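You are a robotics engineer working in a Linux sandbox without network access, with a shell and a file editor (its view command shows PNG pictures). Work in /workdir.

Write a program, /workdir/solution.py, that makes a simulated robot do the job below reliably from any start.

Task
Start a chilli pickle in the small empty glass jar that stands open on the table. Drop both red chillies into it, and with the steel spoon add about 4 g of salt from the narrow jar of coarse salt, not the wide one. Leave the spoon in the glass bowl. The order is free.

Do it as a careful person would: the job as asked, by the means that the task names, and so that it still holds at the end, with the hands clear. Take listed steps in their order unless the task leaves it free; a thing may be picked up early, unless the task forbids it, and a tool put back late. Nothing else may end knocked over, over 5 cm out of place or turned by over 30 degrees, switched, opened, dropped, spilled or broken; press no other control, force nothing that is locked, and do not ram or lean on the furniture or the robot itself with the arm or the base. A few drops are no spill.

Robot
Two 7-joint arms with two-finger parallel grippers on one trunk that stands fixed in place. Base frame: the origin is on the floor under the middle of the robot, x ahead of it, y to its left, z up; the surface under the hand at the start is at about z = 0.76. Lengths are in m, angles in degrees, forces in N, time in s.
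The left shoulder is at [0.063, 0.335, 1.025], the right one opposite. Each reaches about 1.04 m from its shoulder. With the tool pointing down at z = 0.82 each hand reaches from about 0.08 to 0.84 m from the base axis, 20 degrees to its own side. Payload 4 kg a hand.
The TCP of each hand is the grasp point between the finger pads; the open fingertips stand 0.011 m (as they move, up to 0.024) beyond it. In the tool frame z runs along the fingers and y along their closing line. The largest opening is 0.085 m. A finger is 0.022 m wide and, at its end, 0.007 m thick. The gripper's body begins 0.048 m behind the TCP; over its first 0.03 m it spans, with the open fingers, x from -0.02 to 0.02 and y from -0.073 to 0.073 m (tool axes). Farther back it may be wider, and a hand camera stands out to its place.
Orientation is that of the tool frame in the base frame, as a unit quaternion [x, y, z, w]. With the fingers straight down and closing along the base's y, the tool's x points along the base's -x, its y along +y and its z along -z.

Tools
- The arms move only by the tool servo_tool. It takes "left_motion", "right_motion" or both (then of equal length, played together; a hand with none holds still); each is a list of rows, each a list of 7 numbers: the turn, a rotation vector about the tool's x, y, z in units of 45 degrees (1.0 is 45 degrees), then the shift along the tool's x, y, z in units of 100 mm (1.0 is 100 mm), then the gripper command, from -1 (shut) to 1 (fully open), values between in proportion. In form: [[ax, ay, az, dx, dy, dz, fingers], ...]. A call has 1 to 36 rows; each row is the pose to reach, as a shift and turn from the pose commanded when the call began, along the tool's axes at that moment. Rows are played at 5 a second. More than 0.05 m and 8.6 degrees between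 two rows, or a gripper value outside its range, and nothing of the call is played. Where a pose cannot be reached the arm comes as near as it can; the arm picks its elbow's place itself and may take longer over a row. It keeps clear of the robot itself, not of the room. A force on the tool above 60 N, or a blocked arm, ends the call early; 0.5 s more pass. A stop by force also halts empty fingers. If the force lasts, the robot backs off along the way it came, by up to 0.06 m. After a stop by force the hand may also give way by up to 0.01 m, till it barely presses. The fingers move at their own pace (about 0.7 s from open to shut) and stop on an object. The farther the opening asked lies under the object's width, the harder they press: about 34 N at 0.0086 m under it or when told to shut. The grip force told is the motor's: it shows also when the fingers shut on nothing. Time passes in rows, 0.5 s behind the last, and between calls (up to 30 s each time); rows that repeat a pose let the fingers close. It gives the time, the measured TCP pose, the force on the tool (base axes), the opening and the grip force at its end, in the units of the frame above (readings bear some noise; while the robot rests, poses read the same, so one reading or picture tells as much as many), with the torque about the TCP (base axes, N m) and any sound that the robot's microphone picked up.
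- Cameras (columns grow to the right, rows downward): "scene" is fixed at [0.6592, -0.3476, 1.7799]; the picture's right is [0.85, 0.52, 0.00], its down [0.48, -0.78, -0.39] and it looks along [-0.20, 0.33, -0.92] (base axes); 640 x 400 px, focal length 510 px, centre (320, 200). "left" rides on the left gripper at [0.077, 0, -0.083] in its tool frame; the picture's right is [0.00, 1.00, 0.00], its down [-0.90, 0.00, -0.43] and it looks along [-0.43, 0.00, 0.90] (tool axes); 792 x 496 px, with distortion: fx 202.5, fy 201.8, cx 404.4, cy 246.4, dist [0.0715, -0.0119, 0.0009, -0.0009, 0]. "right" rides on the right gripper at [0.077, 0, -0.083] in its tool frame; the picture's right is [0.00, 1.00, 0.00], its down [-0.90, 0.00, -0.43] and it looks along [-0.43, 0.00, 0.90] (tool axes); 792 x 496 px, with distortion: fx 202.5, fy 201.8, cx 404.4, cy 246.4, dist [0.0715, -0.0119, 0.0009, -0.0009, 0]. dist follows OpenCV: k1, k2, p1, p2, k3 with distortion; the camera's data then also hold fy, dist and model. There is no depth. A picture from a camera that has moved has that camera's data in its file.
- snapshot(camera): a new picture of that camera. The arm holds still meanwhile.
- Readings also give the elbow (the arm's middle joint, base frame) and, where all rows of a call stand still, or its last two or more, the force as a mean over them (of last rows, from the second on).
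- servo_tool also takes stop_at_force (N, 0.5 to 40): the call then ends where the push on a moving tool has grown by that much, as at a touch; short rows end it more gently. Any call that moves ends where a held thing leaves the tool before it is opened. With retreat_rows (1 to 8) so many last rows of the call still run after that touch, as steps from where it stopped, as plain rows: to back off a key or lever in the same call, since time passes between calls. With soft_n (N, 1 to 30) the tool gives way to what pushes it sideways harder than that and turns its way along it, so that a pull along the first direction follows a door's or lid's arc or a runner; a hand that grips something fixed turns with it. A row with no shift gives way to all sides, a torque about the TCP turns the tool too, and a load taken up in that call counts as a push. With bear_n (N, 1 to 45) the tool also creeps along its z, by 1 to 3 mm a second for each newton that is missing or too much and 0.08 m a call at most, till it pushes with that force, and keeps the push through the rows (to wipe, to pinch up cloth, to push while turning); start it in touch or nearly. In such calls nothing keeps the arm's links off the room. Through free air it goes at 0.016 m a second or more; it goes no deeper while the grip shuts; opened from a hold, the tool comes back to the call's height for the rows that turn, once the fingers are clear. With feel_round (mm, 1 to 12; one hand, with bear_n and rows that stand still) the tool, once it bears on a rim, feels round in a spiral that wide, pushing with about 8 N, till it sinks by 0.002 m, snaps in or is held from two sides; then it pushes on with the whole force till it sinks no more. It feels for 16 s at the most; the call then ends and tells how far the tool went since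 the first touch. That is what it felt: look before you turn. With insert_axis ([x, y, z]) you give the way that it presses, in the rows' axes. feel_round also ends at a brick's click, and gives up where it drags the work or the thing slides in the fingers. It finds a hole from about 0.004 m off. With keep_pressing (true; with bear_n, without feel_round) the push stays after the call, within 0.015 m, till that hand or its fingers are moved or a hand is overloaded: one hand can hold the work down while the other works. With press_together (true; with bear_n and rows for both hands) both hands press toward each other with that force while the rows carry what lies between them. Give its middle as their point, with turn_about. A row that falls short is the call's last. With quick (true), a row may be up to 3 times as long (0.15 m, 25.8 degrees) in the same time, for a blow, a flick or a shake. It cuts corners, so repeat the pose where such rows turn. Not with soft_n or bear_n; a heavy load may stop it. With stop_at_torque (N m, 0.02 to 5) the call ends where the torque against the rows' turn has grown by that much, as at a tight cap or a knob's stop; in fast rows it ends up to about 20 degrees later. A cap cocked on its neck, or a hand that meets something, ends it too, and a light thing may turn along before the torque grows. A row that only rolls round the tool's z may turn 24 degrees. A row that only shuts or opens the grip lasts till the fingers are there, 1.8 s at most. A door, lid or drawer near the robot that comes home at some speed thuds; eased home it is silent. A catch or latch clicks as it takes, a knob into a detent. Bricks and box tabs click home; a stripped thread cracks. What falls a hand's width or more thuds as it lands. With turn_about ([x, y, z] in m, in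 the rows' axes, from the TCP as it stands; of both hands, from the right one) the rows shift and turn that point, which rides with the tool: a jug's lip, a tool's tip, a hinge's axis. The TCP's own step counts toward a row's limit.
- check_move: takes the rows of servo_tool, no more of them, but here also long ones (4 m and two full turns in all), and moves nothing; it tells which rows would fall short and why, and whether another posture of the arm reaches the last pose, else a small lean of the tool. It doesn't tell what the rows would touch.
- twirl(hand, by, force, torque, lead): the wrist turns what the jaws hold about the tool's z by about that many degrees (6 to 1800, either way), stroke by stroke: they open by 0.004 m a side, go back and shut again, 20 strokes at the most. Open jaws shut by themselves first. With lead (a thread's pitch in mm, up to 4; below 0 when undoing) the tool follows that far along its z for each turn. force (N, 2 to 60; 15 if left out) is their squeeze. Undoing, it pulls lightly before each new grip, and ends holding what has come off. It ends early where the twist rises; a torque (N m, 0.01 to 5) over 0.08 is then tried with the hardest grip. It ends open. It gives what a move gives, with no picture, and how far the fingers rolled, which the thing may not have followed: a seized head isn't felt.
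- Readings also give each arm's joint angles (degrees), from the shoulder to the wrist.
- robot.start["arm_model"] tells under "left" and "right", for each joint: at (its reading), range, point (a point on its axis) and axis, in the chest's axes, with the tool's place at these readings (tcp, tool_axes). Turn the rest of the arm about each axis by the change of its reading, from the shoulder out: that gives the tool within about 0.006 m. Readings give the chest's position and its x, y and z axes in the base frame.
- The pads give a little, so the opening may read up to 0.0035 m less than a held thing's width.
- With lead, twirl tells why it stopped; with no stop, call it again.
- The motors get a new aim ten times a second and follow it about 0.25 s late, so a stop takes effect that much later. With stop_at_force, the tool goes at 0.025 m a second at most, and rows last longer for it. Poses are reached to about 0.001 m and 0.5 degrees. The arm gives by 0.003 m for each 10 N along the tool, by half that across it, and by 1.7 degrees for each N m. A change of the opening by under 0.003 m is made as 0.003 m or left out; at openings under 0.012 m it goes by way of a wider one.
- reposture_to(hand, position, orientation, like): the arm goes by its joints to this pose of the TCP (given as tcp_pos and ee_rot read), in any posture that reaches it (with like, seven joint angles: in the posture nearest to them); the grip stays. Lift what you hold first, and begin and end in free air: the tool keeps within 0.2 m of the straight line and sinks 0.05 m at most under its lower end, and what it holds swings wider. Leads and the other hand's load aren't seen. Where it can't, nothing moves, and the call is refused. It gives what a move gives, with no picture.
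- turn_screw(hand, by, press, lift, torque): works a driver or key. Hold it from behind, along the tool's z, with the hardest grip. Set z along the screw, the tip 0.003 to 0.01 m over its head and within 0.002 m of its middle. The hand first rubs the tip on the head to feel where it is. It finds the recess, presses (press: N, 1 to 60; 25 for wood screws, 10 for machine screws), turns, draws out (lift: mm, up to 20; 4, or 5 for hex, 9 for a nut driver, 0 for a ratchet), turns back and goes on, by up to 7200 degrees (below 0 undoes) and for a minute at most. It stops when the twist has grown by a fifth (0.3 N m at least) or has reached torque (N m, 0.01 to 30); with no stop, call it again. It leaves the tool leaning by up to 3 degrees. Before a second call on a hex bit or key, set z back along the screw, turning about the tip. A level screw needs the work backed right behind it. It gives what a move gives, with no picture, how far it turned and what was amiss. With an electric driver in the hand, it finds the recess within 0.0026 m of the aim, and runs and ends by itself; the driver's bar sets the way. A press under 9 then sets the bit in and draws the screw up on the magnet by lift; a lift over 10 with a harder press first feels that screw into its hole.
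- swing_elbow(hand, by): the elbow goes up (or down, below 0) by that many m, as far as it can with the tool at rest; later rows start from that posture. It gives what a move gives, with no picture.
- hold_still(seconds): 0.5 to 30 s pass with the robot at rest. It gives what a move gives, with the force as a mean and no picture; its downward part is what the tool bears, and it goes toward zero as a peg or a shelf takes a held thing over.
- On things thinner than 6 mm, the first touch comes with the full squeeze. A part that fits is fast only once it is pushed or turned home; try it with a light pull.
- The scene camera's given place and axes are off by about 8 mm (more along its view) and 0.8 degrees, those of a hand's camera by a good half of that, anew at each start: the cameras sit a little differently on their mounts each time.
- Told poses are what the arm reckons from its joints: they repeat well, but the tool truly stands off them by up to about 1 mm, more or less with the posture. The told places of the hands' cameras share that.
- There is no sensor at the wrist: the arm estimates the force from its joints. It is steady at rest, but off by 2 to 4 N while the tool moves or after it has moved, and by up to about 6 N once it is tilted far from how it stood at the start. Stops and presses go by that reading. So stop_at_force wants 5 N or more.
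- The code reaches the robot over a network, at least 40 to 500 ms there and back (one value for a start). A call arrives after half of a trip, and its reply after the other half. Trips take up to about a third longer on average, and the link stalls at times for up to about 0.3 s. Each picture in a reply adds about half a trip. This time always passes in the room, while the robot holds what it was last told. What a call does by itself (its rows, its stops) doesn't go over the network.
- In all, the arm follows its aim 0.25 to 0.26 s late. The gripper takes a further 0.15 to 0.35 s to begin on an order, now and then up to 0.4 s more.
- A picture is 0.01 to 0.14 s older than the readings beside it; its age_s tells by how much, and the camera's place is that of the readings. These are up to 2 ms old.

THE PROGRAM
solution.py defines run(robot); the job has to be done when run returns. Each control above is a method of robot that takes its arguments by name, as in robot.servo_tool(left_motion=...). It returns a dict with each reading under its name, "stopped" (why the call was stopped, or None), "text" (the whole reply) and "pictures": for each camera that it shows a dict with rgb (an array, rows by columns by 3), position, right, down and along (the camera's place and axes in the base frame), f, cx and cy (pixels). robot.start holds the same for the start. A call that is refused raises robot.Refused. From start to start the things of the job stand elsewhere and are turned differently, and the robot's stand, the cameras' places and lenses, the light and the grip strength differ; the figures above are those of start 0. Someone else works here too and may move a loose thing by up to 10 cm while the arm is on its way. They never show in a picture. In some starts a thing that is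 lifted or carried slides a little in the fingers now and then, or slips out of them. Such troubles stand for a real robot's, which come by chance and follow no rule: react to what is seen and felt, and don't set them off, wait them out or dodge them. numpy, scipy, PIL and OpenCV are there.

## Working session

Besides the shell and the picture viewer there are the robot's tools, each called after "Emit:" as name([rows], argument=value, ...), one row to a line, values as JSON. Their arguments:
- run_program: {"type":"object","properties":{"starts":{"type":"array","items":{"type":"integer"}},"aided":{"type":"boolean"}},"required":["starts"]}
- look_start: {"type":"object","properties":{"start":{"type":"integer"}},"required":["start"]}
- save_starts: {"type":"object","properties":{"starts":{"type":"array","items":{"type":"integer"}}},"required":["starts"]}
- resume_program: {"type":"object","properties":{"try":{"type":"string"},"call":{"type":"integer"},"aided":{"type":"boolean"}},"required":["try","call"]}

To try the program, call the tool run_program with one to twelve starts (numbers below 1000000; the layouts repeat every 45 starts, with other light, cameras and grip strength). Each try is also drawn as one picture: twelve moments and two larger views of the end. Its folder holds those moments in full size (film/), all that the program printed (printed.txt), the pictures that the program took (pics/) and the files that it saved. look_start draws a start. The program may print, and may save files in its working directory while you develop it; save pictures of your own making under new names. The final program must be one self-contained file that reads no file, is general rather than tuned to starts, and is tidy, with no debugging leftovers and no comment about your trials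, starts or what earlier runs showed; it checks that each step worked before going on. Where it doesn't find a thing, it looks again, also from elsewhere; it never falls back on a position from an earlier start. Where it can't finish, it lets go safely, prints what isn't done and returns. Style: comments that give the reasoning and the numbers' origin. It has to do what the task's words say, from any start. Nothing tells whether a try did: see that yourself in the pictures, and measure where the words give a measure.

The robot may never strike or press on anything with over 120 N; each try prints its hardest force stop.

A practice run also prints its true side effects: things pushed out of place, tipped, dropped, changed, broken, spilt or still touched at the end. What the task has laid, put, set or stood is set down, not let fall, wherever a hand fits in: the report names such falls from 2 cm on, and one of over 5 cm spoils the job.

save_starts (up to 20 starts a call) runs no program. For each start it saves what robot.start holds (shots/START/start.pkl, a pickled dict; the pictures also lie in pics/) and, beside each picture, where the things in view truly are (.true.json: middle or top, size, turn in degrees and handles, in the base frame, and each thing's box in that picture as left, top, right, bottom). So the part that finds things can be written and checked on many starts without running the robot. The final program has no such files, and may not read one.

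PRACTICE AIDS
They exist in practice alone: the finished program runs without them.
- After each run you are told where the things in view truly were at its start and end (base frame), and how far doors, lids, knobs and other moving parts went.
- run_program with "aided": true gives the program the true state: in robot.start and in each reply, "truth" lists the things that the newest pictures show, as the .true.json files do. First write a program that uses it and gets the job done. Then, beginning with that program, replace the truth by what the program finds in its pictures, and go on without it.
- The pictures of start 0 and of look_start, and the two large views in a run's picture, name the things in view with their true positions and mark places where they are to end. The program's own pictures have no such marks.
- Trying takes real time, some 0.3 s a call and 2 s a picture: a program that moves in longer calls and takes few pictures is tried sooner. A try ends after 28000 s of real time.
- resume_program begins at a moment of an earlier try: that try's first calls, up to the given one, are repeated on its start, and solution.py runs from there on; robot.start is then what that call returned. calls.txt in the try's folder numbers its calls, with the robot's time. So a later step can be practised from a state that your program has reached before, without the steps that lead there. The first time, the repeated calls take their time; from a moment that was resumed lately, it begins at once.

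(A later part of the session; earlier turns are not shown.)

```bash
cd /workdir && cat src/10_geometry.py src/20_camera.py src/30_arms.py
```

```text
import itertools

import cv2
import numpy as np
from scipy import ndimage
from scipy.optimize import least_squares
from scipy.spatial import cKDTree
from scipy.spatial.transform import Rotation

UP = np.array([0.0, 0.0, 1.0])
HANDS = ("left", "right")
OTHER = {"left": "right", "right": "left"}
TABLE = 0.76


def unit(v):
    v = np.asarray(v, float)
    return v / np.linalg.norm(v)


def heading(azimuth, dip=0.0):
    """Unit vector at that azimuth, dip degrees below the level."""
    a, d = np.radians(azimuth), np.radians(dip)
    return np.array([np.cos(a) * np.cos(d), np.sin(a) * np.cos(d), -np.sin(d)])


def azimuth_of(v):
    return float(np.degrees(np.arctan2(v[1], v[0])))


def dip_of(v):
    return float(np.degrees(np.arcsin(np.clip(-unit(v)[2], -1, 1))))


def wrap(degrees):
    return (degrees + 180.0) % 360.0 - 180.0


def turn(axis, degrees):
    return Rotation.from_rotvec(unit(axis) * np.radians(degrees)).as_matrix()


def axes(z, x):
    """Rotation whose third column is z and whose first is as near to x as can be."""
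    z = unit(z)
    x = unit(np.asarray(x, float) - z * np.dot(x, z))
    return np.column_stack([x, np.cross(z, x), z])


def pose(position=(0, 0, 0), rotation=np.eye(3)):
    T = np.eye(4)
    T[:3, :3], T[:3, 3] = rotation, position
    return T


def inverse(T):
    return pose(-T[:3, :3].T @ T[:3, 3], T[:3, :3].T)


def carry(T, points):
    return np.asarray(points, float) @ T[:3, :3].T + T[:3, 3]


def shifted(T, by):
    return pose(T[:3, 3] + by, T[:3, :3])


def swung(T, point, axis, degrees):
    """T turned about the line through point."""
    R = turn(axis, degrees)
    return pose(point + R @ (T[:3, 3] - point), R @ T[:3, :3])


def gap(A, B):
    """Distance (m) and angle (degrees) between two poses."""
    cos = (np.trace(A[:3, :3].T @ B[:3, :3]) - 1) / 2
    return np.linalg.norm(A[:3, 3] - B[:3, 3]), np.degrees(np.arccos(np.clip(cos, -1, 1)))


def line(A, B, step=0.04, swing=7.5):
    """Poses from A (left out) to B, no more than step and swing apart."""
    distance, angle = gap(A, B)
    n = max(1, int(np.ceil(max(distance / step, angle / swing))))
    spin = Rotation.from_matrix(A[:3, :3].T @ B[:3, :3]).as_rotvec()
    return [pose(A[:3, 3] + (B[:3, 3] - A[:3, 3]) * k / n,
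                 A[:3, :3] @ Rotation.from_rotvec(spin * k / n).as_matrix()) for k in range(1, n + 1)]


def route(poses, step=0.04, swing=7.5):
    return [T for A, B in zip(poses, poses[1:]) for T in line(A, B, step, swing)]


def circle(centre, radius, normal=UP, n=72):
    R = axes(normal, [0.36, 0.8, 0.48])
    t = np.arange(n) * 2 * np.pi / n
    return np.asarray(centre) + radius * (np.outer(np.cos(t), R[:, 0]) + np.outer(np.sin(t), R[:, 1]))


# ---------------------------------------------------------------- cameras

class Picture:
    """One picture with its camera. mount (shift and rotation vector, camera axes) is the
    correction to the told place; all pictures of a camera share the same array."""

    def __init__(self, data, mount, name, tool, opening):
        self.name, self.mount, self.tool, self.opening = name, mount, tool, opening
        self.rgb = np.ascontiguousarray(data["rgb"])
        told = np.column_stack([data["right"], data["down"], data["along"]])
        self.told = pose(data["position"], Rotation.from_matrix(told).as_matrix())
        self.focal = np.array([data["f"], data.get("fy", data["f"])])
        self.centre = np.array([data["cx"], data["cy"]]) - 0.5
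        self.dist = np.array(data.get("dist", np.zeros(5)), float)
        self.cover = []         # balls (x, y, z, radius) round what the hand holds, where that is in the way

    def place(self, mount=None):
        m = self.mount if mount is None else mount
        return self.told @ pose(m[:3], Rotation.from_rotvec(m[3:]).as_matrix())

    @property
    def eye(self):
        return self.place()[:3, 3]

    def project(self, points):
        c = carry(inverse(self.place()), points)
        x, y = np.moveaxis(c[..., :2] / np.maximum(c[..., 2:], 1e-4), -1, 0)
        r = np.minimum(x * x + y * y, 6.0)      # beyond the corners the polynomial folds back
        k1, k2, p1, p2 = self.dist[:4]
        g = 1 + k1 * r + k2 * r * r
        return np.stack([x * g + 2 * p1 * x * y + p2 * (r + 2 * x * x),
                         y * g + 2 * p2 * x * y + p1 * (r + 2 * y * y)], -1) * self.focal + self.centre

    def bearings(self, pixels):
        """Lines of sight in the camera's own axes."""
        seen = ((np.asarray(pixels, float) - self.centre) / self.focal).reshape(-1, 1, 2)
        flat = cv2.undistortPointsIter(seen, np.eye(3), self.dist, None, None, (1, 20, 0))[:, 0]
        return np.column_stack([flat, np.ones(len(flat))])

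    def sample(self, image, points):
        pixels = self.project(points).astype(np.float32)
        count = pixels.size // 2
        flat = np.resize(pixels, (-(-count // 512), 512, 2))        # remap takes no very long rows
        values = cv2.remap(image, flat, None, cv2.INTER_LINEAR).reshape((-1,) + image.shape[2:])
        return values[:count].reshape(pixels.shape[:-1] + image.shape[2:])

    def free(self):
        """1 where the picture shows the room and not the camera's own gripper. The outline is that
        of a finger and its link (y and z in mm, on the tool's upper face), drawn 3 mm too large."""
        mask = np.ones(self.rgb.shape[:2], np.uint8)
        half = 500 * self.opening
        tip = 25 - 13 * (half / 42.5) ** 3          # the fingers draw back as they open
        side = np.array([[0, -44], [0.75 * half - 3, -42], [0.75 * half - 3, tip - 19], [half - 4, tip], [half + 9, tip],
                         [half + 15, tip - 13], [half + 16, tip - 39], [half + 31, tip - 42], [half + 37, tip - 47],
                         [64 + half / 3, -62], [64 + half / 3, -75], [0, -75]])
        shapes = [carry(self.tool, np.column_stack([np.full(len(side), 11), side * [sign, 1]]) / 1000) for sign in (-1, 1)]
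        shapes += [circle(centre, radius, centre - self.eye, 16) for *centre, radius in self.cover
                   if (centre - self.eye) @ self.told[:3, 2] > radius]
        for shape in shapes:
            cv2.fillPoly(mask, [np.int32(self.project(shape))], 0)
        return mask

    def shows(self, points):
        return self.sample(self.free().astype(np.float32), points) > 0.99

    def grain(self, points):
        """Size of a pixel at these points, on a level surface (mean of both directions)."""
        rays = np.asarray(points) - self.eye
        distance = np.linalg.norm(rays, axis=-1)
        return distance / self.focal[0] / np.sqrt(np.maximum(-rays[..., 2] / distance, 0.05))


class Grid:
    """Level raster in the base frame: rows run along x, columns along y."""

    def __init__(self, low, high, step):
        self.low, self.step = np.array(low[:2], float), step
        self.shape = tuple(int(round((b - a) / step)) + 1 for a, b in zip(low[:2], high[:2]))

    @classmethod
    def around(cls, centre, reach, step):
        return cls(np.array(centre[:2]) - reach, np.array(centre[:2]) + reach, step)

    def points(self, z):
        cells = np.moveaxis(np.indices(self.shape), 0, -1)
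        return self.at(cells, z)

    def at(self, cells, z):
        xy = self.low + np.asarray(cells, float) * self.step
        return np.concatenate([xy, np.full(xy.shape[:-1] + (1,), z)], -1)

    def cell(self, points):
        return (np.asarray(points)[..., :2] - self.low) / self.step


def blur(image, sigma):
    return cv2.GaussianBlur(image, (0, 0), sigma)


def disc(diameter):
    return cv2.getStructuringElement(cv2.MORPH_ELLIPSE, (diameter, diameter))


def peak(score):
    """Place of the highest value, to a fraction of a cell."""
    i, j = np.unravel_index(np.argmax(score), score.shape)
    place = np.array([i, j], float)
    if 0 < i < score.shape[0] - 1 and 0 < j < score.shape[1] - 1:
        for k, (a, b, c) in enumerate((score[i - 1:i + 2, j], score[i, j - 1:j + 2])):
            place[k] += 0.5 * (a - c) / min(a - 2 * b + c, -1e-9)
    return place, float(score[i, j])


def cloth_matches(a, b, reach):
    """Spots of the tablecloth seen in both pictures, as lines of sight in each. reach (cells)
    stays under half of the pattern's 4 cm repeat."""
    grid = Grid((0.15, -0.7), (1.25, 0.7), 0.002)
    points = grid.points(TABLE)
    grains = [p.grain(points) for p in (a, b)]
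    usable = a.shows(points) & b.shows(points) & (np.maximum(*grains) < 0.0045)
    half = 13
    usable = cv2.erode(usable.astype(np.uint8), np.ones((2 * half + 7,) * 2, np.uint8), borderValue=0)
    usable[:half + reach + 1] = usable[-half - reach - 1:] = 0
    usable[:, :half + reach + 1] = usable[:, -half - reach - 1:] = 0
    if not usable.any():
        return None
    flat = [blur(p.sample(np.log(p.rgb[..., 1].astype(np.float32) + 12), points), 0.9) for p in (a, b)]
    flat = [f - blur(f, 6) for f in flat]
    corners = cv2.goodFeaturesToTrack(flat[0], 150, 0.02, 12, mask=usable, blockSize=13)
    found = []
    for j, i in [] if corners is None else corners[:, 0].astype(int):
        w = half + reach
        score = cv2.matchTemplate(flat[1][i - w:i + w + 1, j - w:j + w + 1],
                                  flat[0][i - half:i + half + 1, j - half:j + half + 1], cv2.TM_CCOEFF_NORMED)
        place, best = peak(score)
        if best > 0.75 and np.abs(place - reach).max() < reach - 0.5:
            found.append([i, j, i + place[0] - reach, j + place[1] - reach, np.hypot(grains[0][i, j], grains[1][i, j])])
    if len(found) < 8:
        return None
    found = np.array(found)
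    return (a, b, a.bearings(a.project(grid.at(found[:, :2], TABLE))),
            b.bearings(b.project(grid.at(found[:, 2:4], TABLE))), found[:, 4])


def calibrate(pictures, mounts):
    """Finds how each camera sits on its mount: with the right mounts, a spot of the cloth lies
    at the same place in all pictures. The priors are the told errors of the cameras. Returns the
    number of spots that agree."""
    names = sorted({p.name for p in pictures})
    spread = np.tile([0.003, 0.003, 0.006, 0.006, 0.006, 0.006], len(names))

    def misfit(x, pairs):
        trial = dict(zip(names, (x * spread).reshape(-1, 6)))
        parts = [x]
        for a, b, seen_a, seen_b, size in pairs:
            spots = []
            for p, seen in ((a, seen_a), (b, seen_b)):
                T = p.place(trial[p.name])
                rays = seen @ T[:3, :3].T
                spots.append(T[:2, 3] + rays[:, :2] * ((TABLE - T[2, 3]) / rays[:, 2:]))
            error = (spots[0] - spots[1]) / (0.3 * size[:, None] + 0.0003)
            parts.append((error / (1 + np.sum(error ** 2, 1, keepdims=True) / 4) ** 0.35).ravel())
        return np.concatenate(parts)

    x = np.concatenate([mounts[n] for n in names]) / spread
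    agreeing = 0
    for reach in (10, 4):
        pairs = [m for a, b in itertools.combinations(pictures, 2) for m in [cloth_matches(a, b, reach)] if m]
        if not pairs:
            break
        fit = least_squares(misfit, x, args=(pairs,), max_nfev=25)
        x = fit.x
        for n, m in zip(names, (x * spread).reshape(-1, 6)):
            mounts[n][:] = m
        agreeing = int(np.sum(np.hypot(*fit.fun[len(x):].reshape(-1, 2).T) < 1.2))
    return agreeing


# ---------------------------------------------------------------- the arms and what is in their way

class Arm:
    """Kinematics of one arm from the told model. Every method works on a batch of postures."""

    def __init__(self, start, hand):
        model, chest = start["arm_model"][hand], np.array(start["chest position"])
        self.zero, self.limits = np.radians(model["at"]), np.radians(model["range"])
        self.points = np.array(model["point"]) + chest
        self.axes = np.array([unit(a) for a in model["axis"]])
        self.shoulder = self.points[1]
        self.tool = pose(np.array(model["tcp"]) + chest,
                         Rotation.from_matrix(np.array(model["tool_axes"]).T).as_matrix())
        self.twists = np.zeros((7, 4, 4))
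        for twist, axis, point in zip(self.twists, self.axes, self.points):
            twist[:3, :3] = np.cross(axis, np.eye(3)).T
            twist[:3, 3] = -np.cross(axis, point)

    def forward(self, q):
        """Tool pose, and a point and the direction of each joint axis."""
        t = (q - self.zero)[..., None, None]
        links = np.eye(4) + np.sin(t) * self.twists + (1 - np.cos(t)) * (self.twists @ self.twists)
        for i in range(1, 7):
            links[..., i, :, :] = links[..., i - 1, :, :] @ links[..., i, :, :]
        R = links[..., :3, :3]
        return (links[..., 6, :, :] @ self.tool, (R @ self.points[..., None])[..., 0] + links[..., :3, 3],
                (R @ self.axes[..., None])[..., 0])

    def approach(self, q, goal, rounds, frozen=()):
        """Least joint motion toward the goals, which is also how the robot follows its rows.
        Returns the postures and how far they fall short (m; a radian counts as 0.3 m)."""
        for k in range(rounds + 1):
            T, points, directions = self.forward(q)
            spin = Rotation.from_matrix(goal[:, :3, :3] @ T[:, :3, :3].transpose(0, 2, 1)).as_rotvec()
            error = np.hstack([goal[:, :3, 3] - T[:, :3, 3], 0.3 * spin])
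            if k == rounds:
                return q, np.linalg.norm(error, axis=1)
            J = np.concatenate([np.cross(directions, T[:, None, :3, 3] - points), 0.3 * directions], 2)
            J[:, list(frozen)] = 0
            step = (J @ np.linalg.solve(J.transpose(0, 2, 1) @ J + 1e-4 * np.eye(6), error[..., None]))[..., 0]
            step *= np.minimum(1, 0.4 / (np.abs(step).max(1, keepdims=True) + 1e-9))
            q = np.clip(q + step, *self.limits.T)

    def follow(self, q, paths):
        """Postures and shortfalls along paths of tool poses; short paths wait at their end."""
        postures, shortfalls = [], []
        for k in range(max(map(len, paths))):
            q, short = self.approach(q, np.array([p[min(k, len(p) - 1)] for p in paths]), 3)
            postures.append(q)
            shortfalls.append(short)
        return np.stack(postures, 1), np.stack(shortfalls, 1)

    def upright(self, goals):
        """For each goal the two postures with the elbow on top: wrist bent one way or the other."""
        goals = np.repeat(np.array(goals), 2, 0)
        upper, fore, hand = 0.421, 0.314, 0.31          # link lengths, from the told model
        wrist = goals[:, :3, 3] - hand * goals[:, :3, 2] - self.shoulder
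        span = np.clip(np.linalg.norm(wrist, axis=1), 0.25, 0.73)
        q = np.zeros((len(goals), 7))
        q[:, 0] = -np.arctan2(wrist[:, 1], wrist[:, 0])
        q[:, 1] = (np.arctan2(np.hypot(wrist[:, 0], wrist[:, 1]), wrist[:, 2])
                   - np.arccos((upper ** 2 + span ** 2 - fore ** 2) / (2 * upper * span)))
        q[:, 3] = np.arccos((span ** 2 - upper ** 2 - fore ** 2) / (2 * upper * fore))
        # The three wrist joints are Euler angles about their axes as they stand at zero.
< truncated lines 341-383 >
...5)
        self.heights = np.full(self.grid.shape, self.UNSEEN)
        self.cloth = self.heights == TABLE          # where bare cloth was seen
        self.glass = {}

    def survey(self, pictures):
        """Where two pictures show the same piece of cloth, both lines of sight to it are free.
        The map holds the highest point that no such line passes through."""
        fine = Grid((0.1, -0.8), (1.3, 0.8), 0.0025)
        points = fine.points(TABLE)
        flats, usable = [], []
        for p in pictures:
            flat = blur(p.sample(np.log(p.rgb[..., 1].astype(np.float32) + 12), points), 1.3)
            flats.append(flat - blur(flat, 5))
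            usable.append(p.shows(points) & (p.grain(points) < 0.006))
        cloth = np.zeros((len(pictures),) + fine.shape, np.float32)
        for a, b in itertools.combinations(range(len(pictures)), 2):
            alike = 2 * blur(flats[a] * flats[b], 3) / (blur(flats[a] ** 2 + flats[b] ** 2, 3) + 0.0004)
            same = cv2.morphologyEx(np.uint8((alike > 0.75) & usable[a] & usable[b]), cv2.MORPH_OPEN, np.ones((7, 7)))
            cloth[[a, b]] += same
        levels = np.arange(TABLE + 0.01, self.UNSEEN, 0.01)
        solid = np.ones((len(levels),) + self.grid.shape, bool)
        for layer, z in zip(solid, levels):
            for p, seen in zip(pictures, cloth):
                cells = fine.cell(p.eye + (self.grid.points(z) - p.eye) * (p.eye[2] - TABLE) / (p.eye[2] - z))
                layer &= cv2.remap(seen, np.float32(cells[..., 1]), np.float32(cells[..., 0]), cv2.INTER_NEAREST) == 0
        # What floats was only hidden: a thing stands on the table, and overhangs its foot by 15 mm at most.
        solid = ndimage.binary_opening(solid, np.ones((1, 3, 3)))
        standing = solid & ndimage.maximum_filter(np.logical_and.accumulate(solid), (1, 7, 7))
        self.heights = np.max(np.where(standing, levels[:, None, None] + 0.005, TABLE), 0)
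        self.cloth = self.heights == TABLE

    def clear(self, centre, radius):
        self.heights[np.linalg.norm(self.grid.points(0)[..., :2] - centre[:2], axis=-1) < radius] = TABLE

    def open_up(self, centre, radius):
        """Round a small thing on open cloth, what counts as unseen is the air beyond the table's edge."""
        parts = ndimage.label(self.heights > TABLE)[0]
        unseen = np.isin(parts, parts[self.heights > self.UNSEEN - 0.005])
        self.heights[unseen & (np.linalg.norm(self.grid.points(0)[..., :2] - centre[:2], axis=-1) < radius)] = TABLE

    def height(self, points):
        cells = np.rint(self.grid.cell(points)).astype(int)
        return self.heights[tuple(np.clip(cells[..., k], 0, self.grid.shape[k] - 1) for k in (0, 1))]

    def crowding(self, balls, margin, skip=()):
        """How deep (m) the balls, grown by margin, reach into things, at the worst."""
        centres, radii = balls[..., :3], balls[..., 3] + margin
        worst = np.zeros(radii.shape)
        low = centres[..., 2] - radii < self.UNSEEN
        c, r = centres[low], radii[low]
        deep = np.zeros(len(r))
        underside = np.vstack([-UP, circle(-0.55 * UP, 0.83, n=8)])
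        for direction in underside:
            points = c + r[:, None] * direction
            top = self.height(points)
            deep = np.maximum(deep, np.where(top > TABLE, top, TABLE - margin - 0.006) - points[:, 2])
        deep = np.minimum(deep, 0.012)          # the map is coarse and errs on the tall side
        for name, (x, y, radius, top) in self.glass.items():
            if name not in skip:
                outside = np.hypot(c[:, 0] - x, c[:, 1] - y) - radius
                above = c[:, 2] - top
                away = np.where(np.maximum(outside, above) > 0,
                                np.hypot(np.maximum(outside, 0), np.maximum(above, 0)), np.maximum(outside, above))
                deep = np.maximum(deep, r - away)
        worst[low] = deep
        return worst


class GiveUp(Exception):
    """A step cannot be done; the text says why."""


class Hands:
    """The robot: its readings, its pictures, and moves that are checked against the model first."""

    def __init__(self, robot):
        self.robot, self.now = robot, robot.start
        self.arms = {h: Arm(robot.start, h) for h in HANDS}
        self.aim = {h: self.tool(h) for h in HANDS}
        self.grip = {h: 1.0 for h in HANDS}
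        self.load = {h: [] for h in HANDS}
        self.mounts = {name: np.zeros(6) for name in HANDS}
        self.room = Room()
        self.stop = None            # why the last move was stopped

    def tool(self, hand):
        return pose(self.now[hand + "_tcp_pos"], Rotation.from_quat(self.now[hand + "_ee_rot"]).as_matrix())

    def joints(self, hand):
        return np.radians(self.now[hand + "_joint angles"])

    def opening(self, hand):
        return self.now[hand + "_gripper_width"]

    def picture(self, camera, reply=None):
        reply = reply or self.robot.snapshot(camera=camera)
        return Picture(reply["pictures"][camera], self.mounts[camera], camera, self.tool(camera), self.opening(camera))

    def play(self, hand, path, opening=None, **options):
        """Runs the tool through these poses. Returns whether it got to the last one."""
        if opening is not None:
            self.grip[hand] = float(np.clip(opening / 0.0425 - 1, -1, 1))
        for first in range(0, len(path), 36):
            part = path[first:first + 36]
            steps = [inverse(self.aim[hand]) @ T for T in part]
            rows = [[*map(float, Rotation.from_matrix(S[:3, :3]).as_rotvec() / (np.pi / 4)),
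                     *map(float, S[:3, 3] / 0.1), self.grip[hand]] for S in steps]
            self.now = self.robot.servo_tool(**{hand + "_motion": rows}, **options)
            self.stop = self.now["stopped"]
            if "blocked" in (self.stop or ""):      # the arm swings back to where it was stopped
                self.now = self.robot.hold_still(seconds=1.0)
            distance, angle = gap(part[-1], self.tool(hand))
            while not self.stop and (distance > 0.003 or angle > 1.5):      # near full stretch the arm settles slowly
                DEBUG('   LATE', hand, round(distance, 4), round(angle, 1), self.now['time_s'])
                self.now, before = self.robot.hold_still(seconds=0.5), distance + 0.002 * angle
                distance, angle = gap(part[-1], self.tool(hand))
                if distance + 0.002 * angle > before - 0.0005:
                    break
            # Rows count from the commanded pose, which becomes the measured one after a stop.
            self.aim[hand] = part[-1] if not self.stop and distance < 0.003 and angle < 1.5 else self.tool(hand)
            if self.stop or distance > 0.008 or angle > 3:
                return False
        return True

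    def move(self, hand, *poses, step=0.04, swing=7.5, **options):
        return self.play(hand, route([self.aim[hand], *poses], step, swing), **options)

    def fingers(self, hand, opening):
        """A row that only works the fingers lasts till they are there."""
        self.play(hand, [self.aim[hand]], opening)
        return self.opening(hand)

    def clearance(self, hand, balls, skip=()):
        """For each way, how near (m) the hand and the forearm come to the rest of the robot."""
        other = OTHER[hand]
        # The arms' own posts and the mast between them, as seen in the scene picture.
        fixed = [(x, y, z, 0.05) for x, y in ((0.06, 0.33), (0.06, -0.33), (-0.02, 0)) for z in (0.8, 0.88, 0.96)]
        fixed = np.array(fixed + [(-0.02, 0, z, 0.04) for z in np.arange(1.04, 1.6, 0.08)])
        if other not in skip:
            fixed = np.vstack([fixed, self.arms[other].balls(self.joints(other), self.opening(other), self.load[other])])
        flat = balls[..., :-4, :].reshape(-1, 4)
        apart = np.sqrt(np.maximum(np.sum(flat[:, :3] ** 2, 1)[:, None] + np.sum(fixed[:, :3] ** 2, 1)
                                   - 2 * flat[:, :3] @ fixed[:, :3].T, 0)) - flat[:, 3:] - fixed[:, 3]
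        return apart.min(1).reshape(len(balls), -1).min(1)

    def costs(self, hand, postures, shortfalls, opening, skip):
        """One number for each way through these postures; over 100 it must not be taken."""
        arm = self.arms[hand]
        balls = arm.balls(postures, opening, self.load[hand])
        apart = self.clearance(hand, balls, skip)
        deep = self.room.crowding(balls, 0.012, skip).max(1)
        jerk = np.degrees(np.abs(np.diff(postures, axis=1, prepend=postures[:, :1]))).max((1, 2))
        return (arm.strain(postures).max(1) + arm.strain(postures[:, -1]) + 1000 * (shortfalls.max(1) > 0.003)
                + np.sum((deep / 0.003) ** 2, 1) + 200 * (deep.max(1) > 0.0121)
                + (np.maximum(0, 0.02 - apart) / 0.003) ** 2 + (np.maximum(0, jerk - 18) / 10) ** 2)

    def rank(self, hand, options, opening=None, skip=()):
        """options are (penalty, key poses). Tries each from the elbow-up postures at its first pose;
        returns (cost, index, posture) of those that can be done, best first."""
        arm = self.arms[hand]
        starts = arm.upright([keys[0] for _, keys in options])
        paths = [[keys[0]] + route(keys, 0.04, 12) for _, keys in options for _ in range(2)]
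        cost = self.costs(hand, *arm.follow(starts, paths), opening or self.opening(hand), skip)
        total = cost + np.repeat([penalty for penalty, _ in options], 2)
        return [(total[k], k // 2, starts[k]) for k in np.argsort(total) if cost[k] < 100]

    def reach(self, hand, options, opening=None, skip=(), steady=False, step=0.045, swing=8.0, worse=12):
        """Brings the tool to the first pose of the best option and returns that option's index.
        Ways there are straight or by the joints, and arched more or less; steady allows only
        straight ones, which keep a load level. Where the best way ends worse than the best posture
        by that much, the arm changes its posture instead, if it can."""
        arm, here, q = self.arms[hand], self.aim[hand], self.joints(hand)
        width = opening or self.opening(hand)
        ranked = self.rank(hand, options, opening, skip)
        if not ranked:
            raise GiveUp("the %s hand has no clear way to the place" % hand)
        ways = []
        for _, index, goal in ranked[:10]:
            first = options[index][1][0]
            shapes = [line(here, first, 0.02, 4)]
            if not steady:
                shapes.append(list(arm.forward(np.linspace(q, goal, 40)[1:-1])[0]) + [first])
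            for shape, arch in itertools.product(shapes, (0, 0.06, 0.13)):
                rise = arch * np.minimum(1, 5 * np.minimum(s := np.linspace(0, 1, len(shape) + 1)[1:], 1 - s))
                ways.append((index, thin([here] + [shifted(T, UP * z) for T, z in zip(shape, rise)], step, swing)))
        postures, shortfalls = arm.follow(np.tile(q, (len(ways), 1)), [way for _, way in ways])
        # What the hand is bound for (skip) is kept clear of on the way, unless the hand starts from it.
        cost, careful = (self.costs(hand, postures, shortfalls, width, s) for s in (skip, set(skip) & set(HANDS)))
        # With the elbow raised on arrival, what comes after depends only on which way the wrist is bent.
        after = {(index, goal[5] > 0): total for total, index, goal in ranked}
        total = np.minimum(careful, 500) + 1000 * (cost >= 100) + [
            after.get((index, end[5] > 0), 1000) + 0.03 * len(way) for (index, way), end in zip(ways, postures[:, -1])]
        index, way = ways[int(np.argmin(total))]
        if total.min() < (1000 if steady else min(ranked[0][0] + worse, 1000)):
            if not self.play(hand, way, opening):
                raise GiveUp("the %s hand did not get through" % hand)
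            self.raise_elbow(hand)
            if steady or self.can(hand, options[index][1], skip):
                return index
        elif steady:
            raise GiveUp("the %s hand has no level way to the place" % hand)
        for _, index, goal in ranked[:4]:
            if self.change_posture(hand, options[index][1][0], goal, opening):
                return index
        if worse < 1000:
            return self.reach(hand, options, opening, skip, steady, step, swing, 1000)
        raise GiveUp("the %s arm cannot change its posture" % hand)

    def can(self, hand, keys, skip=()):
        """Whether the tool can go through these poses from the present posture."""
        way = self.arms[hand].follow(self.joints(hand)[None], [route([self.aim[hand], *keys], 0.04, 12)])
        return self.costs(hand, *way, self.opening(hand), skip)[0] < 100

    def raise_elbow(self, hand):
        """Following the tool lets the elbow drift aside, and the more so the further it has drifted."""
        arm = self.arms[hand]
        elbows = arm.forward(np.vstack([arm.upright([self.aim[hand]])[0], self.joints(hand)]))[1][:, 3]
        if elbows[0, 2] - elbows[1, 2] > 0.015:
            self.now = self.robot.swing_elbow(hand=hand, by=float(elbows[0, 2] - elbows[1, 2]))
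            DEBUG('   elbow', hand, (elbows[0] - elbows[1]).round(3), np.degrees(self.joints(hand)).round(), gap(self.aim[hand], self.tool(hand)), self.now['time_s'])

    def change_posture(self, hand, target, goal, opening):
        """Goes by the joints, high above everything. Returns whether there was such a way."""
        arm = self.arms[hand]
        raised, high = (shifted(T, UP * max(0, 1.05 - T[2, 3])) for T in (self.aim[hand], target))
        first, like = arm.follow(np.array([self.joints(hand), goal]), [line(self.aim[hand], raised), line(target, high)])[0][:, -1]
        way = np.vstack([np.linspace(self.joints(hand), first, 5), np.linspace(first, like, 25)])
        if self.clearance(hand, arm.balls(way[None], self.opening(hand), self.load[hand]))[0] < 0:
            return False
        if raised[2, 3] > self.aim[hand][2, 3] + 0.01:
            self.move(hand, raised)
        try:
            self.now = self.robot.reposture_to(
                hand=hand, position=high[:3, 3].tolist(), like=np.degrees(like).tolist(),
                orientation=Rotation.from_matrix(high[:3, :3]).as_quat().tolist())
        except self.robot.Refused:
            DEBUG('   REFUSED reposture', hand, np.degrees(first).round(), np.degrees(like).round())
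            return False
        self.aim[hand] = self.tool(hand)
        if not self.move(hand, target, opening=opening):
            raise GiveUp("the %s hand did not get through" % hand)
        return True


def thin(poses, step, swing):
    """As few rows as step and swing allow along these poses (the first is left out)."""
    fine = route(poses, step / 4, swing / 4)
    rows, last = [], poses[0]
    for T, following in zip(fine, fine[1:]):
        distance, angle = gap(last, following)
        if distance > step or angle > swing:
            rows.append(last := T)
    return rows + [poses[-1]]
```

```bash
cd /workdir && sed -n 58,112p src/30_arms.py; cat src/40_seeing.py src/45_spoon.py
```

```text
        wrist = goals[:, :3, 3] - hand * goals[:, :3, 2] - self.shoulder
        span = np.clip(np.linalg.norm(wrist, axis=1), 0.25, 0.73)
        q = np.zeros((len(goals), 7))
        q[:, 0] = -np.arctan2(wrist[:, 1], wrist[:, 0])
        q[:, 1] = (np.arctan2(np.hypot(wrist[:, 0], wrist[:, 1]), wrist[:, 2])
                   - np.arccos((upper ** 2 + span ** 2 - fore ** 2) / (2 * upper * span)))
        q[:, 3] = np.arccos((span ** 2 - upper ** 2 - fore ** 2) / (2 * upper * fore))
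        # The three wrist joints are Euler angles about their axes as they stand at zero.
        T, _, directions = self.forward(q)
        z, y = directions[:, 4], directions[:, 5]
        y = y - z * np.sum(y * z, 1, keepdims=True)
        B = np.stack([np.cross(y, z), y, z], 2)
        rest = B.transpose(0, 2, 1) @ goals[:, :3, :3] @ T[:, :3, :3].transpose(0, 2, 1) @ B
        side = np.tile([1.0, -1.0], len(goals) // 2)
        q[:, 4] = np.arctan2(side * rest[:, 1, 2], side * rest[:, 0, 2])
        q[:, 5] = side * np.arccos(np.clip(rest[:, 2, 2], -1, 1))
        q[:, 6] = np.arctan2(side * rest[:, 2, 1], -side * rest[:, 2, 0]) * np.sign(np.sum(z * directions[:, 6], 1))
        return self.approach(np.clip(q, *self.limits.T), goals, 6)[0]

    def strain(self, q):
        """Cost of a posture: joints near their ends, the arm nearly stretched, the elbow swung aside."""
        room = np.degrees(np.minimum(q - self.limits[:, 0], self.limits[:, 1] - q))
        stretched = np.maximum(0, 30 - np.degrees(q[..., 3])) / 20
        return np.sum((np.maximum(0, 14 - room) / 8) ** 2, -1) + stretched ** 2 + (q[..., 2] / 1.3) ** 2

    def balls(self, q, opening, load):
        """The arm, the hand and its load as balls (x, y, z, radius). The hand's are measured from
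        side views: fingers, knuckles, body, the camera, the boxes beside and behind it."""
        half = opening / 2
        hand = [(0, s * y, z, r) for s in (-1, 1) for y, z, r in
                ((half + 0.004, 0.005, 0.011), (half + 0.012, -0.02, 0.014), (0.03 + 0.55 * half, -0.055, 0.02))]
        hand += [(0, 0, -0.078, 0.028), (0, 0, -0.125, 0.039), (0, 0, -0.18, 0.038), (0, 0, -0.24, 0.041),
                 (0.082, 0, -0.097, 0.026), (-0.04, 0, -0.098, 0.022),
                 (0.065, 0.025, -0.152, 0.027), (0.065, -0.025, -0.152, 0.027)]
        hand = np.array(hand + list(load))
        T, points, _ = self.forward(q)
        centres = hand[:, :3] @ np.swapaxes(T[..., :3, :3], -1, -2) + T[..., None, :3, 3]
        shoulder, elbow, wrist = (points[..., i:i + 1, :] for i in (1, 3, 5))
        share = np.array([[0.25], [0.5], [0.75], [1.0]])
        centres = np.concatenate([centres, elbow + share * (wrist - elbow), shoulder + share * (elbow - shoulder)], -2)
        radii = np.concatenate([hand[:, 3], [0.05, 0.05, 0.05, 0.056, 0.055, 0.055, 0.055, 0.062]])
        return np.concatenate([centres, np.broadcast_to(radii[:, None], centres.shape[:-1] + (1,))], -1)


class Room:
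    """What stands on the table: a height map of everything that hides the cloth, and the glass
    things, which hide nothing, as upright cylinders (x, y, radius, top)."""
    UNSEEN = TABLE + 0.125      # where the cloth was not seen, something as tall as the jars may stand

    def __init__(self):
        self.grid = Grid((0.1, -0.8), (1.3, 0.8), 0.005)
        self.heights = np.full(self.grid.shape, self.UNSEEN)
        self.cloth = self.heights == TABLE          # where bare cloth was seen
        self.glass = {}



# ---------------------------------------------------------------- finding the things

# Radius and height of the dark line that each vessel's rim draws, and the radius of its body.
RIMS = {"empty jar": (0.0344, 0.878, 0.040), "salt jar": (0.0305, 0.8835, 0.0375), "glass bowl": (0.0638, 0.8114, 0.065)}
BED = 0.797                 # height of the salt's surface in the standing jar
POD_RADIUS = 0.0045
WORKTOP = np.array([0.72, 0.0]), 0.6        # middle and half width of the part of the table that is in reach


def shade(picture):
    """Log brightness in the mix of colours in which the cloth's red and white nearly cancel,
    so that what darkens the cloth stands out."""
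    return np.log(picture.rgb.astype(np.float32) + 8) @ np.float32([3.0, -1.4, -0.6])


def slid(image, rows, columns):
    """Each cell gets the value that lies so many cells on."""
    return cv2.warpAffine(image, np.float32([[1, 0, columns], [0, 1, rows]]), image.shape[::-1],
                          flags=cv2.INTER_LINEAR | cv2.WARP_INVERSE_MAP)


def ring_votes(picture, grid, radius, z):
    """For a ring round each cell: the share of it that shows as a thin dark line (0 to 1), and
    the weight of that finding, which grows with sharpness and with how much of the ring is in view."""
    points = grid.points(z)
    pixel = picture.grain(points)
    weight = (picture.shows(points) * np.minimum(1, 0.0017 / pixel) ** 2).astype(np.float32)
    flat = blur(picture.sample(blur(shade(picture), 0.5), points), 0.0011 / grid.step)
    scale = (0.002 / grid.step) ** 2
    xx, yy, xy = (cv2.Sobel(flat, cv2.CV_32F, a, b, scale=scale / 4) for a, b in ((0, 2), (2, 0), (1, 1)))
    votes, total = np.zeros((2,) + grid.shape, np.float32)
    for c, s, _ in circle((0, 0, 0), 1, n=48).astype(np.float32):
        across = c * c * xx + 2 * c * s * xy + s * s * yy
        along = xx + yy - across
        dark = np.clip((across - np.abs(along)) / 0.08, -0.5, 1)       # clipped, so a strong edge counts no more
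        votes += slid(dark * weight, c * radius / grid.step, s * radius / grid.step)
        total += slid(weight, c * radius / grid.step, s * radius / grid.step)
    return votes / 48, total / 48


def china(picture, grid, radius, z):
    """A saucer's rim draws the same line as a glass one. But round it there is more cloth to be seen than
    within it, by a share of 0.5 to 0.9; for glass that stays under 0.25. Returns the excess, cell by cell."""
    red = blur(picture.sample(redness(picture), grid.points(z)), 0.001 / grid.step)
    cloth = np.clip((cv2.dilate(red, disc(int(0.006 / grid.step) | 1)) + 0.1) / 0.3, 0, 1)
    n = int((radius + 0.015) / grid.step)
    outside, inside = (np.abs(np.hypot(*np.ogrid[-n:n + 1, -n:n + 1]) * grid.step - radius - more) < 0.0015 for more in (0.012, -0.008))
    return np.clip(cv2.filter2D(cloth, -1, outside / outside.sum() - inside / inside.sum()) - 0.25, 0, 1)


def vessel_scores(pictures, name, grid, apart=()):
    """How well that vessel's rim fits round each cell: about 0.5 for the real one, under 0.2 for chance.
    A ring at another height fits in one picture at the most, so of several the best one counts half.
    The salt jar must also show its white salt."""
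    votes, weights = np.moveaxis([ring_votes(p, grid, *RIMS[name][:2]) for p in pictures], 1, 0)
    votes -= weights * [china(p, grid, *RIMS[name][:2]) for p in pictures]
    score, points = votes.sum(0) / (weights.sum(0) + 0.25), grid.points(BED)
    if len(pictures) > 1:
        score = (score + np.min((votes.sum(0) - votes) / (weights.sum(0) - weights + 0.25), 0)) / 2
    if name == "salt jar":
        white = np.clip((0.5 - fused(pictures, [redness(p) for p in pictures], points)) / 0.3, 0, 1)
        score *= 0.4 + 0.6 * blur(white, 0.01 / grid.step)
    for other in apart:
        score[np.linalg.norm(points[..., :2] - other[:2], axis=-1) < 0.06] = 0
    return score * (points[..., 0] > 0.25)      # nearer than that stand the robot's own round posts


def find_vessel(pictures, name, near, reach, apart=()):
    """The best place for that vessel's rim within reach of near, and its score."""
    grid = Grid.around(near, reach + RIMS[name][0] + 0.015, 0.001 if reach < 0.05 else 0.002)
    within = np.abs(grid.points(0)[..., :2] - near[:2]).max(-1) <= reach
    cell, best = peak(vessel_scores(pictures, name, grid, apart) * within)
    return grid.at(cell, RIMS[name][1]), best


def redness(picture):
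    """How much redder than grey each pixel is, in units of the cloth's range in this picture:
    0 for its palest threads, 1 for its reddest. That takes out the camera's colour cast."""
    red = np.log(picture.rgb.astype(np.float32) + 8) @ np.float32([1, -1, 0])
    points = Grid((0.25, -0.45), (1.1, 0.4), 0.005).points(TABLE)
    cloth = picture.sample(red, points)[picture.shows(points)]
    cloth = cloth[cloth > 0.02] if np.sum(cloth > 0.02) > 500 else np.array([0.1, 0.75])
    # The cloth's range is 0.3 to 0.5; a red thing that hides much of it must not count.
    pale, deep = np.percentile(cloth[cloth < np.percentile(cloth, 8) + 0.62], [8, 88])
    return (red - pale) / (deep - pale)


def fused(pictures, images, points):
    """Mean of the pictures' values at these points, with the sharper ones counting more."""
    weights = [p.shows(points) * (0.002 / p.grain(points)) ** 3 for p in pictures]
    values = [p.sample(image, points) for p, image in zip(pictures, images)]
    return np.float32(np.sum(np.multiply(weights, values), 0) / (sum(weights) + 1e-6))


def find_chillies(pictures, grid):
    """Red pods, plainest first, each as a pose on its middle with x along it. They are about 70 by 9 mm,
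    two to three times as red as the cloth and as bright, which the dark spikes of pepper are not. In one
    close picture they score 2.6 or more, the spikes 2.1; in the mean of several far ones 2.0 and 1.5."""
    points = grid.points(TABLE + POD_RADIUS + 0.0015)
    red = blur(fused(pictures, [redness(p) for p in pictures], points), 0.001 / grid.step)
    light = fused(pictures, [np.log(p.rgb[..., 0].astype(np.float32) + 8) for p in pictures], points)
    cloth = np.float32((red > 0.3) & (red < 1.3))
    light -= blur(light * cloth, 0.025 / grid.step) / (blur(cloth, 0.025 / grid.step) + 1e-6)
    parts = ndimage.label(cv2.morphologyEx(np.uint8(red > 1.55), cv2.MORPH_CLOSE, np.ones((3, 3))))[0]
    cut_off = np.concatenate([parts[0], parts[-1], parts[:, 0], parts[:, -1]])
    pods = []
    for k in np.setdiff1d(np.flatnonzero(np.bincount(parts.ravel()) * grid.step ** 2 > 0.00015), [0, *cut_off]):
        body, strength = points[parts == k], np.percentile(red[parts == k], 80)
        centre = body.mean(0)
        axis = np.linalg.svd(body - centre, full_matrices=False)[2][0]
        side = np.cross(UP, axis)
        s, t = (body - centre) @ axis, (body - centre) @ side
        bend = np.polyfit(s, t, 2)
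        length, width = np.ptp(s), 3.5 * np.std(t - np.polyval(bend, s))
        score = strength + 2 * np.median(light[parts == k])
        if 0.035 < length < 0.1 and width < 0.025: DEBUG('   cand', centre.round(3), 'len %.3f w %.4f str %.2f score %.2f' % (length, width, strength, score))
        if 0.048 < length < 0.09 and width < 0.02 and strength < 3.7 and score > (2.3 if len(pictures) == 1 else 1.85):
            middle = centre + bend[2] * side - 0.0015 * UP
            pods.append((score, pose(middle, axes(UP, axis + bend[1] * side))))
    return [pod for _, pod in sorted(pods, key=lambda found: -found[0])]


def red_in_jar(picture, rim):
    """Area (square m) of chilli red within the outline of the jar's lower 70 mm, as high as a pod can lean."""
    outline = np.vstack([circle([*rim[:2], z], 0.036, n=24) for z in (TABLE, TABLE + 0.07)])
    within = cv2.fillConvexPoly(np.zeros(picture.rgb.shape[:2], np.uint8), cv2.convexHull(np.int32(picture.project(outline))), 1)
    pixel = np.linalg.norm(outline.mean(0) - picture.eye) / picture.focal[0]
    return float(np.sum(within * picture.free() * (blur(redness(picture), 0.6) > 1.55)) * pixel ** 2)


# The spoon's frame: origin at the handle's end, z along the handle, x toward the hollow side.
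# Rows: distance from the end, half width, height over the handle's plane.
# The bowl is an ellipse of 56 by 37 mm, a little narrower toward the tip.
SPOON = np.array([[0, 0, 0], [2, 3, 0], [5, 4.5, 0], [10, 5.7, 0], [18, 6.5, 0], [35, 6.5, 0], [70, 5.8, 0], [85, 4.2, 0],
                  [98, 3, -1.5], [108, 4, -4]] + [[140 + 28 * np.cos(t), 18.5 * np.sin(t) * (1 - 0.065 * np.cos(t)), -4]
                                                  for t in np.linspace(2.8, 0, 18)]) / 1000
SPOON_TIP = np.array([-0.004, 0, 0.168])
SPOON_OVERHANG = 0.0585     # of the handle beyond the glass bowl's rim, when the tip has slid to the far wall
BY_THE_FACES = pose(rotation=turn([0, 0, 1], 90))       # the right tool in the spoon's frame, its camera to the right


def spoon_outline(first, last, step=0.0035):
    """Points on the edge of that stretch of the spoon, and the directions out of it."""
    ring = np.vstack([SPOON[:, ::-1], (SPOON[:, ::-1] * [1, -1, 1])[::-1]])
    run = np.concatenate([[0], np.cumsum(np.linalg.norm(np.diff(ring, axis=0), axis=1))])
    at = np.arange(0.001, run[-1], step)
    edge, ahead = (np.column_stack([np.interp(at + d, run, c) for c in ring.T]) for d in (0, 0.001))
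    out = np.cross(ahead - edge, [1, 0, 0])
    keep = (first <= edge[:, 2]) & (edge[:, 2] <= last)
    return edge[keep], (out / np.linalg.norm(out, axis=1, keepdims=True))[keep]


def steel_features(picture):
    """Redness, log brightness, and whether the gripper is in the way."""
    return np.dstack([blur(redness(picture), 0.6), blur(np.log(picture.rgb[..., 0].astype(np.float32) + 8), 0.6),
                      picture.free().astype(np.float32)])


def outline_score(pictures, features, poses, outline, spread=0.0):
    """How well a steel shape fits at each pose, up to 1: grey inside, and either redder outside or
    a step in brightness. Steel mirrors the room, so it may be the darker or the lighter side."""
    edge, out = outline
    score, count = np.zeros((2, len(poses)))
    for p, feature in zip(pictures, features):
        reach = max(spread, 0.0005, 1.1 * np.linalg.norm(carry(poses[0], edge.mean(0)) - p.eye) / p.focal[0])
        inner, outer = (p.sample(feature, (edge + d * out) @ poses[:, :3, :3].transpose(0, 2, 1) + poses[:, None, :3, 3])
                        for d in (-min(reach, 0.003), reach))
        seen = (inner[..., 2] * outer[..., 2] > 0.99) * min(1, 0.002 / reach + spread / 0.004)
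        grey = np.clip((0.55 - inner[..., 0]) / 0.4, 0, 1)
        step = np.tanh((outer[..., 0] - inner[..., 0]) / 0.4) + np.tanh(np.abs(outer[..., 1] - inner[..., 1]) / 0.5)
        score += np.mean(seen * grey * step / 2, 1)
        count += np.mean(seen, 1)
    return score / (count + 0.15)


def climb(score, start, spread, rounds=6, tries=160):
    """Best parameters near start, by sampling ever closer round the best ones so far."""
    random = np.random.default_rng(0)
    best, spread = np.array(start, float), np.array(spread, float)
    for _ in range(rounds):
        trials = np.vstack([best, best + spread * random.standard_normal((tries, len(best)))])
        top = trials[np.argsort(-score(trials))[:tries // 12]]
        best, spread = top[:4].mean(0), 0.3 * spread + 0.8 * top.std(0)
    return best, float(score(best[None])[0])


def leaning(bowl, x):
    """Poses of a spoon that leans in the bowl, from rows of: the azimuth where it lies on the rim,
    its skew from that radius, how far it sticks out, its lift. Its tip lies 45 mm under the rim."""
    slope = np.degrees(np.arcsin(0.0452 / (SPOON_TIP[2] - np.clip(x[:, 2], 0.03, 0.1))))
    rim = np.array([bowl[0], bowl[1], 0.8157]) + RIMS["glass bowl"][0] * heading(x[:, 0], 0 * slope).T + np.outer(x[:, 3], UP)
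    turns = Rotation.from_euler("ZY", np.column_stack([x[:, 0] + x[:, 1] + 180, slope]), degrees=True).as_matrix()
    poses = np.tile(np.eye(4), (len(x), 1, 1))
    poses[:, :3, :3] = turns @ axes([1, 0, 0], UP)
    poses[:, :3, 3] = rim - x[:, 2:3] * poses[:, :3, 2]
    return poses


def find_leaning_spoon(pictures, bowl):
    features = [steel_features(p) for p in pictures]
    handle, whole = spoon_outline(0, 0.075), spoon_outline(0, 0.125)
    guesses = np.array(list(itertools.product(range(0, 360, 3), range(-30, 31, 5), (0.055, 0.065), [0])))
    guess = guesses[np.argmax(outline_score(pictures, features, leaning(bowl, guesses), handle, 0.003))]

    def score(x):
        return (outline_score(pictures, features, leaning(bowl, x), whole)
                - 0.01 * np.sum(((x[:, 2:] - [SPOON_OVERHANG, 0]) / [0.007, 0.002]) ** 2, 1))

    best, fit = climb(score, guess, [1.5, 3, 0.004, 0.0007])
    DEBUG('   spoon', best.round(4), round(fit, 2))
    return leaning(bowl, best[None])[0], fit


def held_spoon_poses(x):
    """Poses in the tool frame from rows of: the handle's end (3), its turn in the pads' plane and out of it."""
    poses = np.tile(np.eye(4), (len(x), 1, 1))
    poses[:, :3, :3], poses[:, :3, 3] = Rotation.from_euler("YX", x[:, 3:], degrees=True).as_matrix(), x[:, :3]
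    return poses @ inverse(BY_THE_FACES)


def fit_held_spoon(picture, tool, guess):
    """The spoon's pose in the hand whose tool is at that pose, from the other hand's picture, and how
    well it fits. The flat pads leave it free to slide and turn in their plane, and little else."""
    features = [steel_features(picture)]
    distance = np.linalg.norm(carry(tool @ guess, SPOON_TIP) - picture.eye)
    outline = spoon_outline(0.115, 1, 0.0015) if distance < 0.1 else spoon_outline(0.05, 1, 0.0025)
    usual = np.array([guess[0, 3], 0, guess[2, 3], np.degrees(np.arctan2(guess[0, 2], guess[2, 2])), 0])
    loose = np.array([0.002, 0.0004, 0.007, 3.5, 0.6])

    def score(x, spread=0.0):
        return (outline_score([picture], features, tool @ held_spoon_poses(x), outline, spread)
                - 0.004 * np.sum(((x - usual) / loose) ** 2, 1))

    rough, _ = climb(lambda x: score(x, 0.003), usual, loose, rounds=3, tries=500)
    rough, _ = climb(lambda x: score(x, 0.0015), rough, loose / 3, rounds=2)
    best, fit = max((climb(score, start, [0.001, 0.0003, 0.0015, 0.7, 0.4]) for start in (rough, usual)), key=lambda found: found[1])
    DEBUG('   held spoon', round(distance, 3), best.round(4), round(fit, 2), carry(held_spoon_poses(best[None])[0], SPOON_TIP).round(4))
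    return held_spoon_poses(best[None])[0], fit
```

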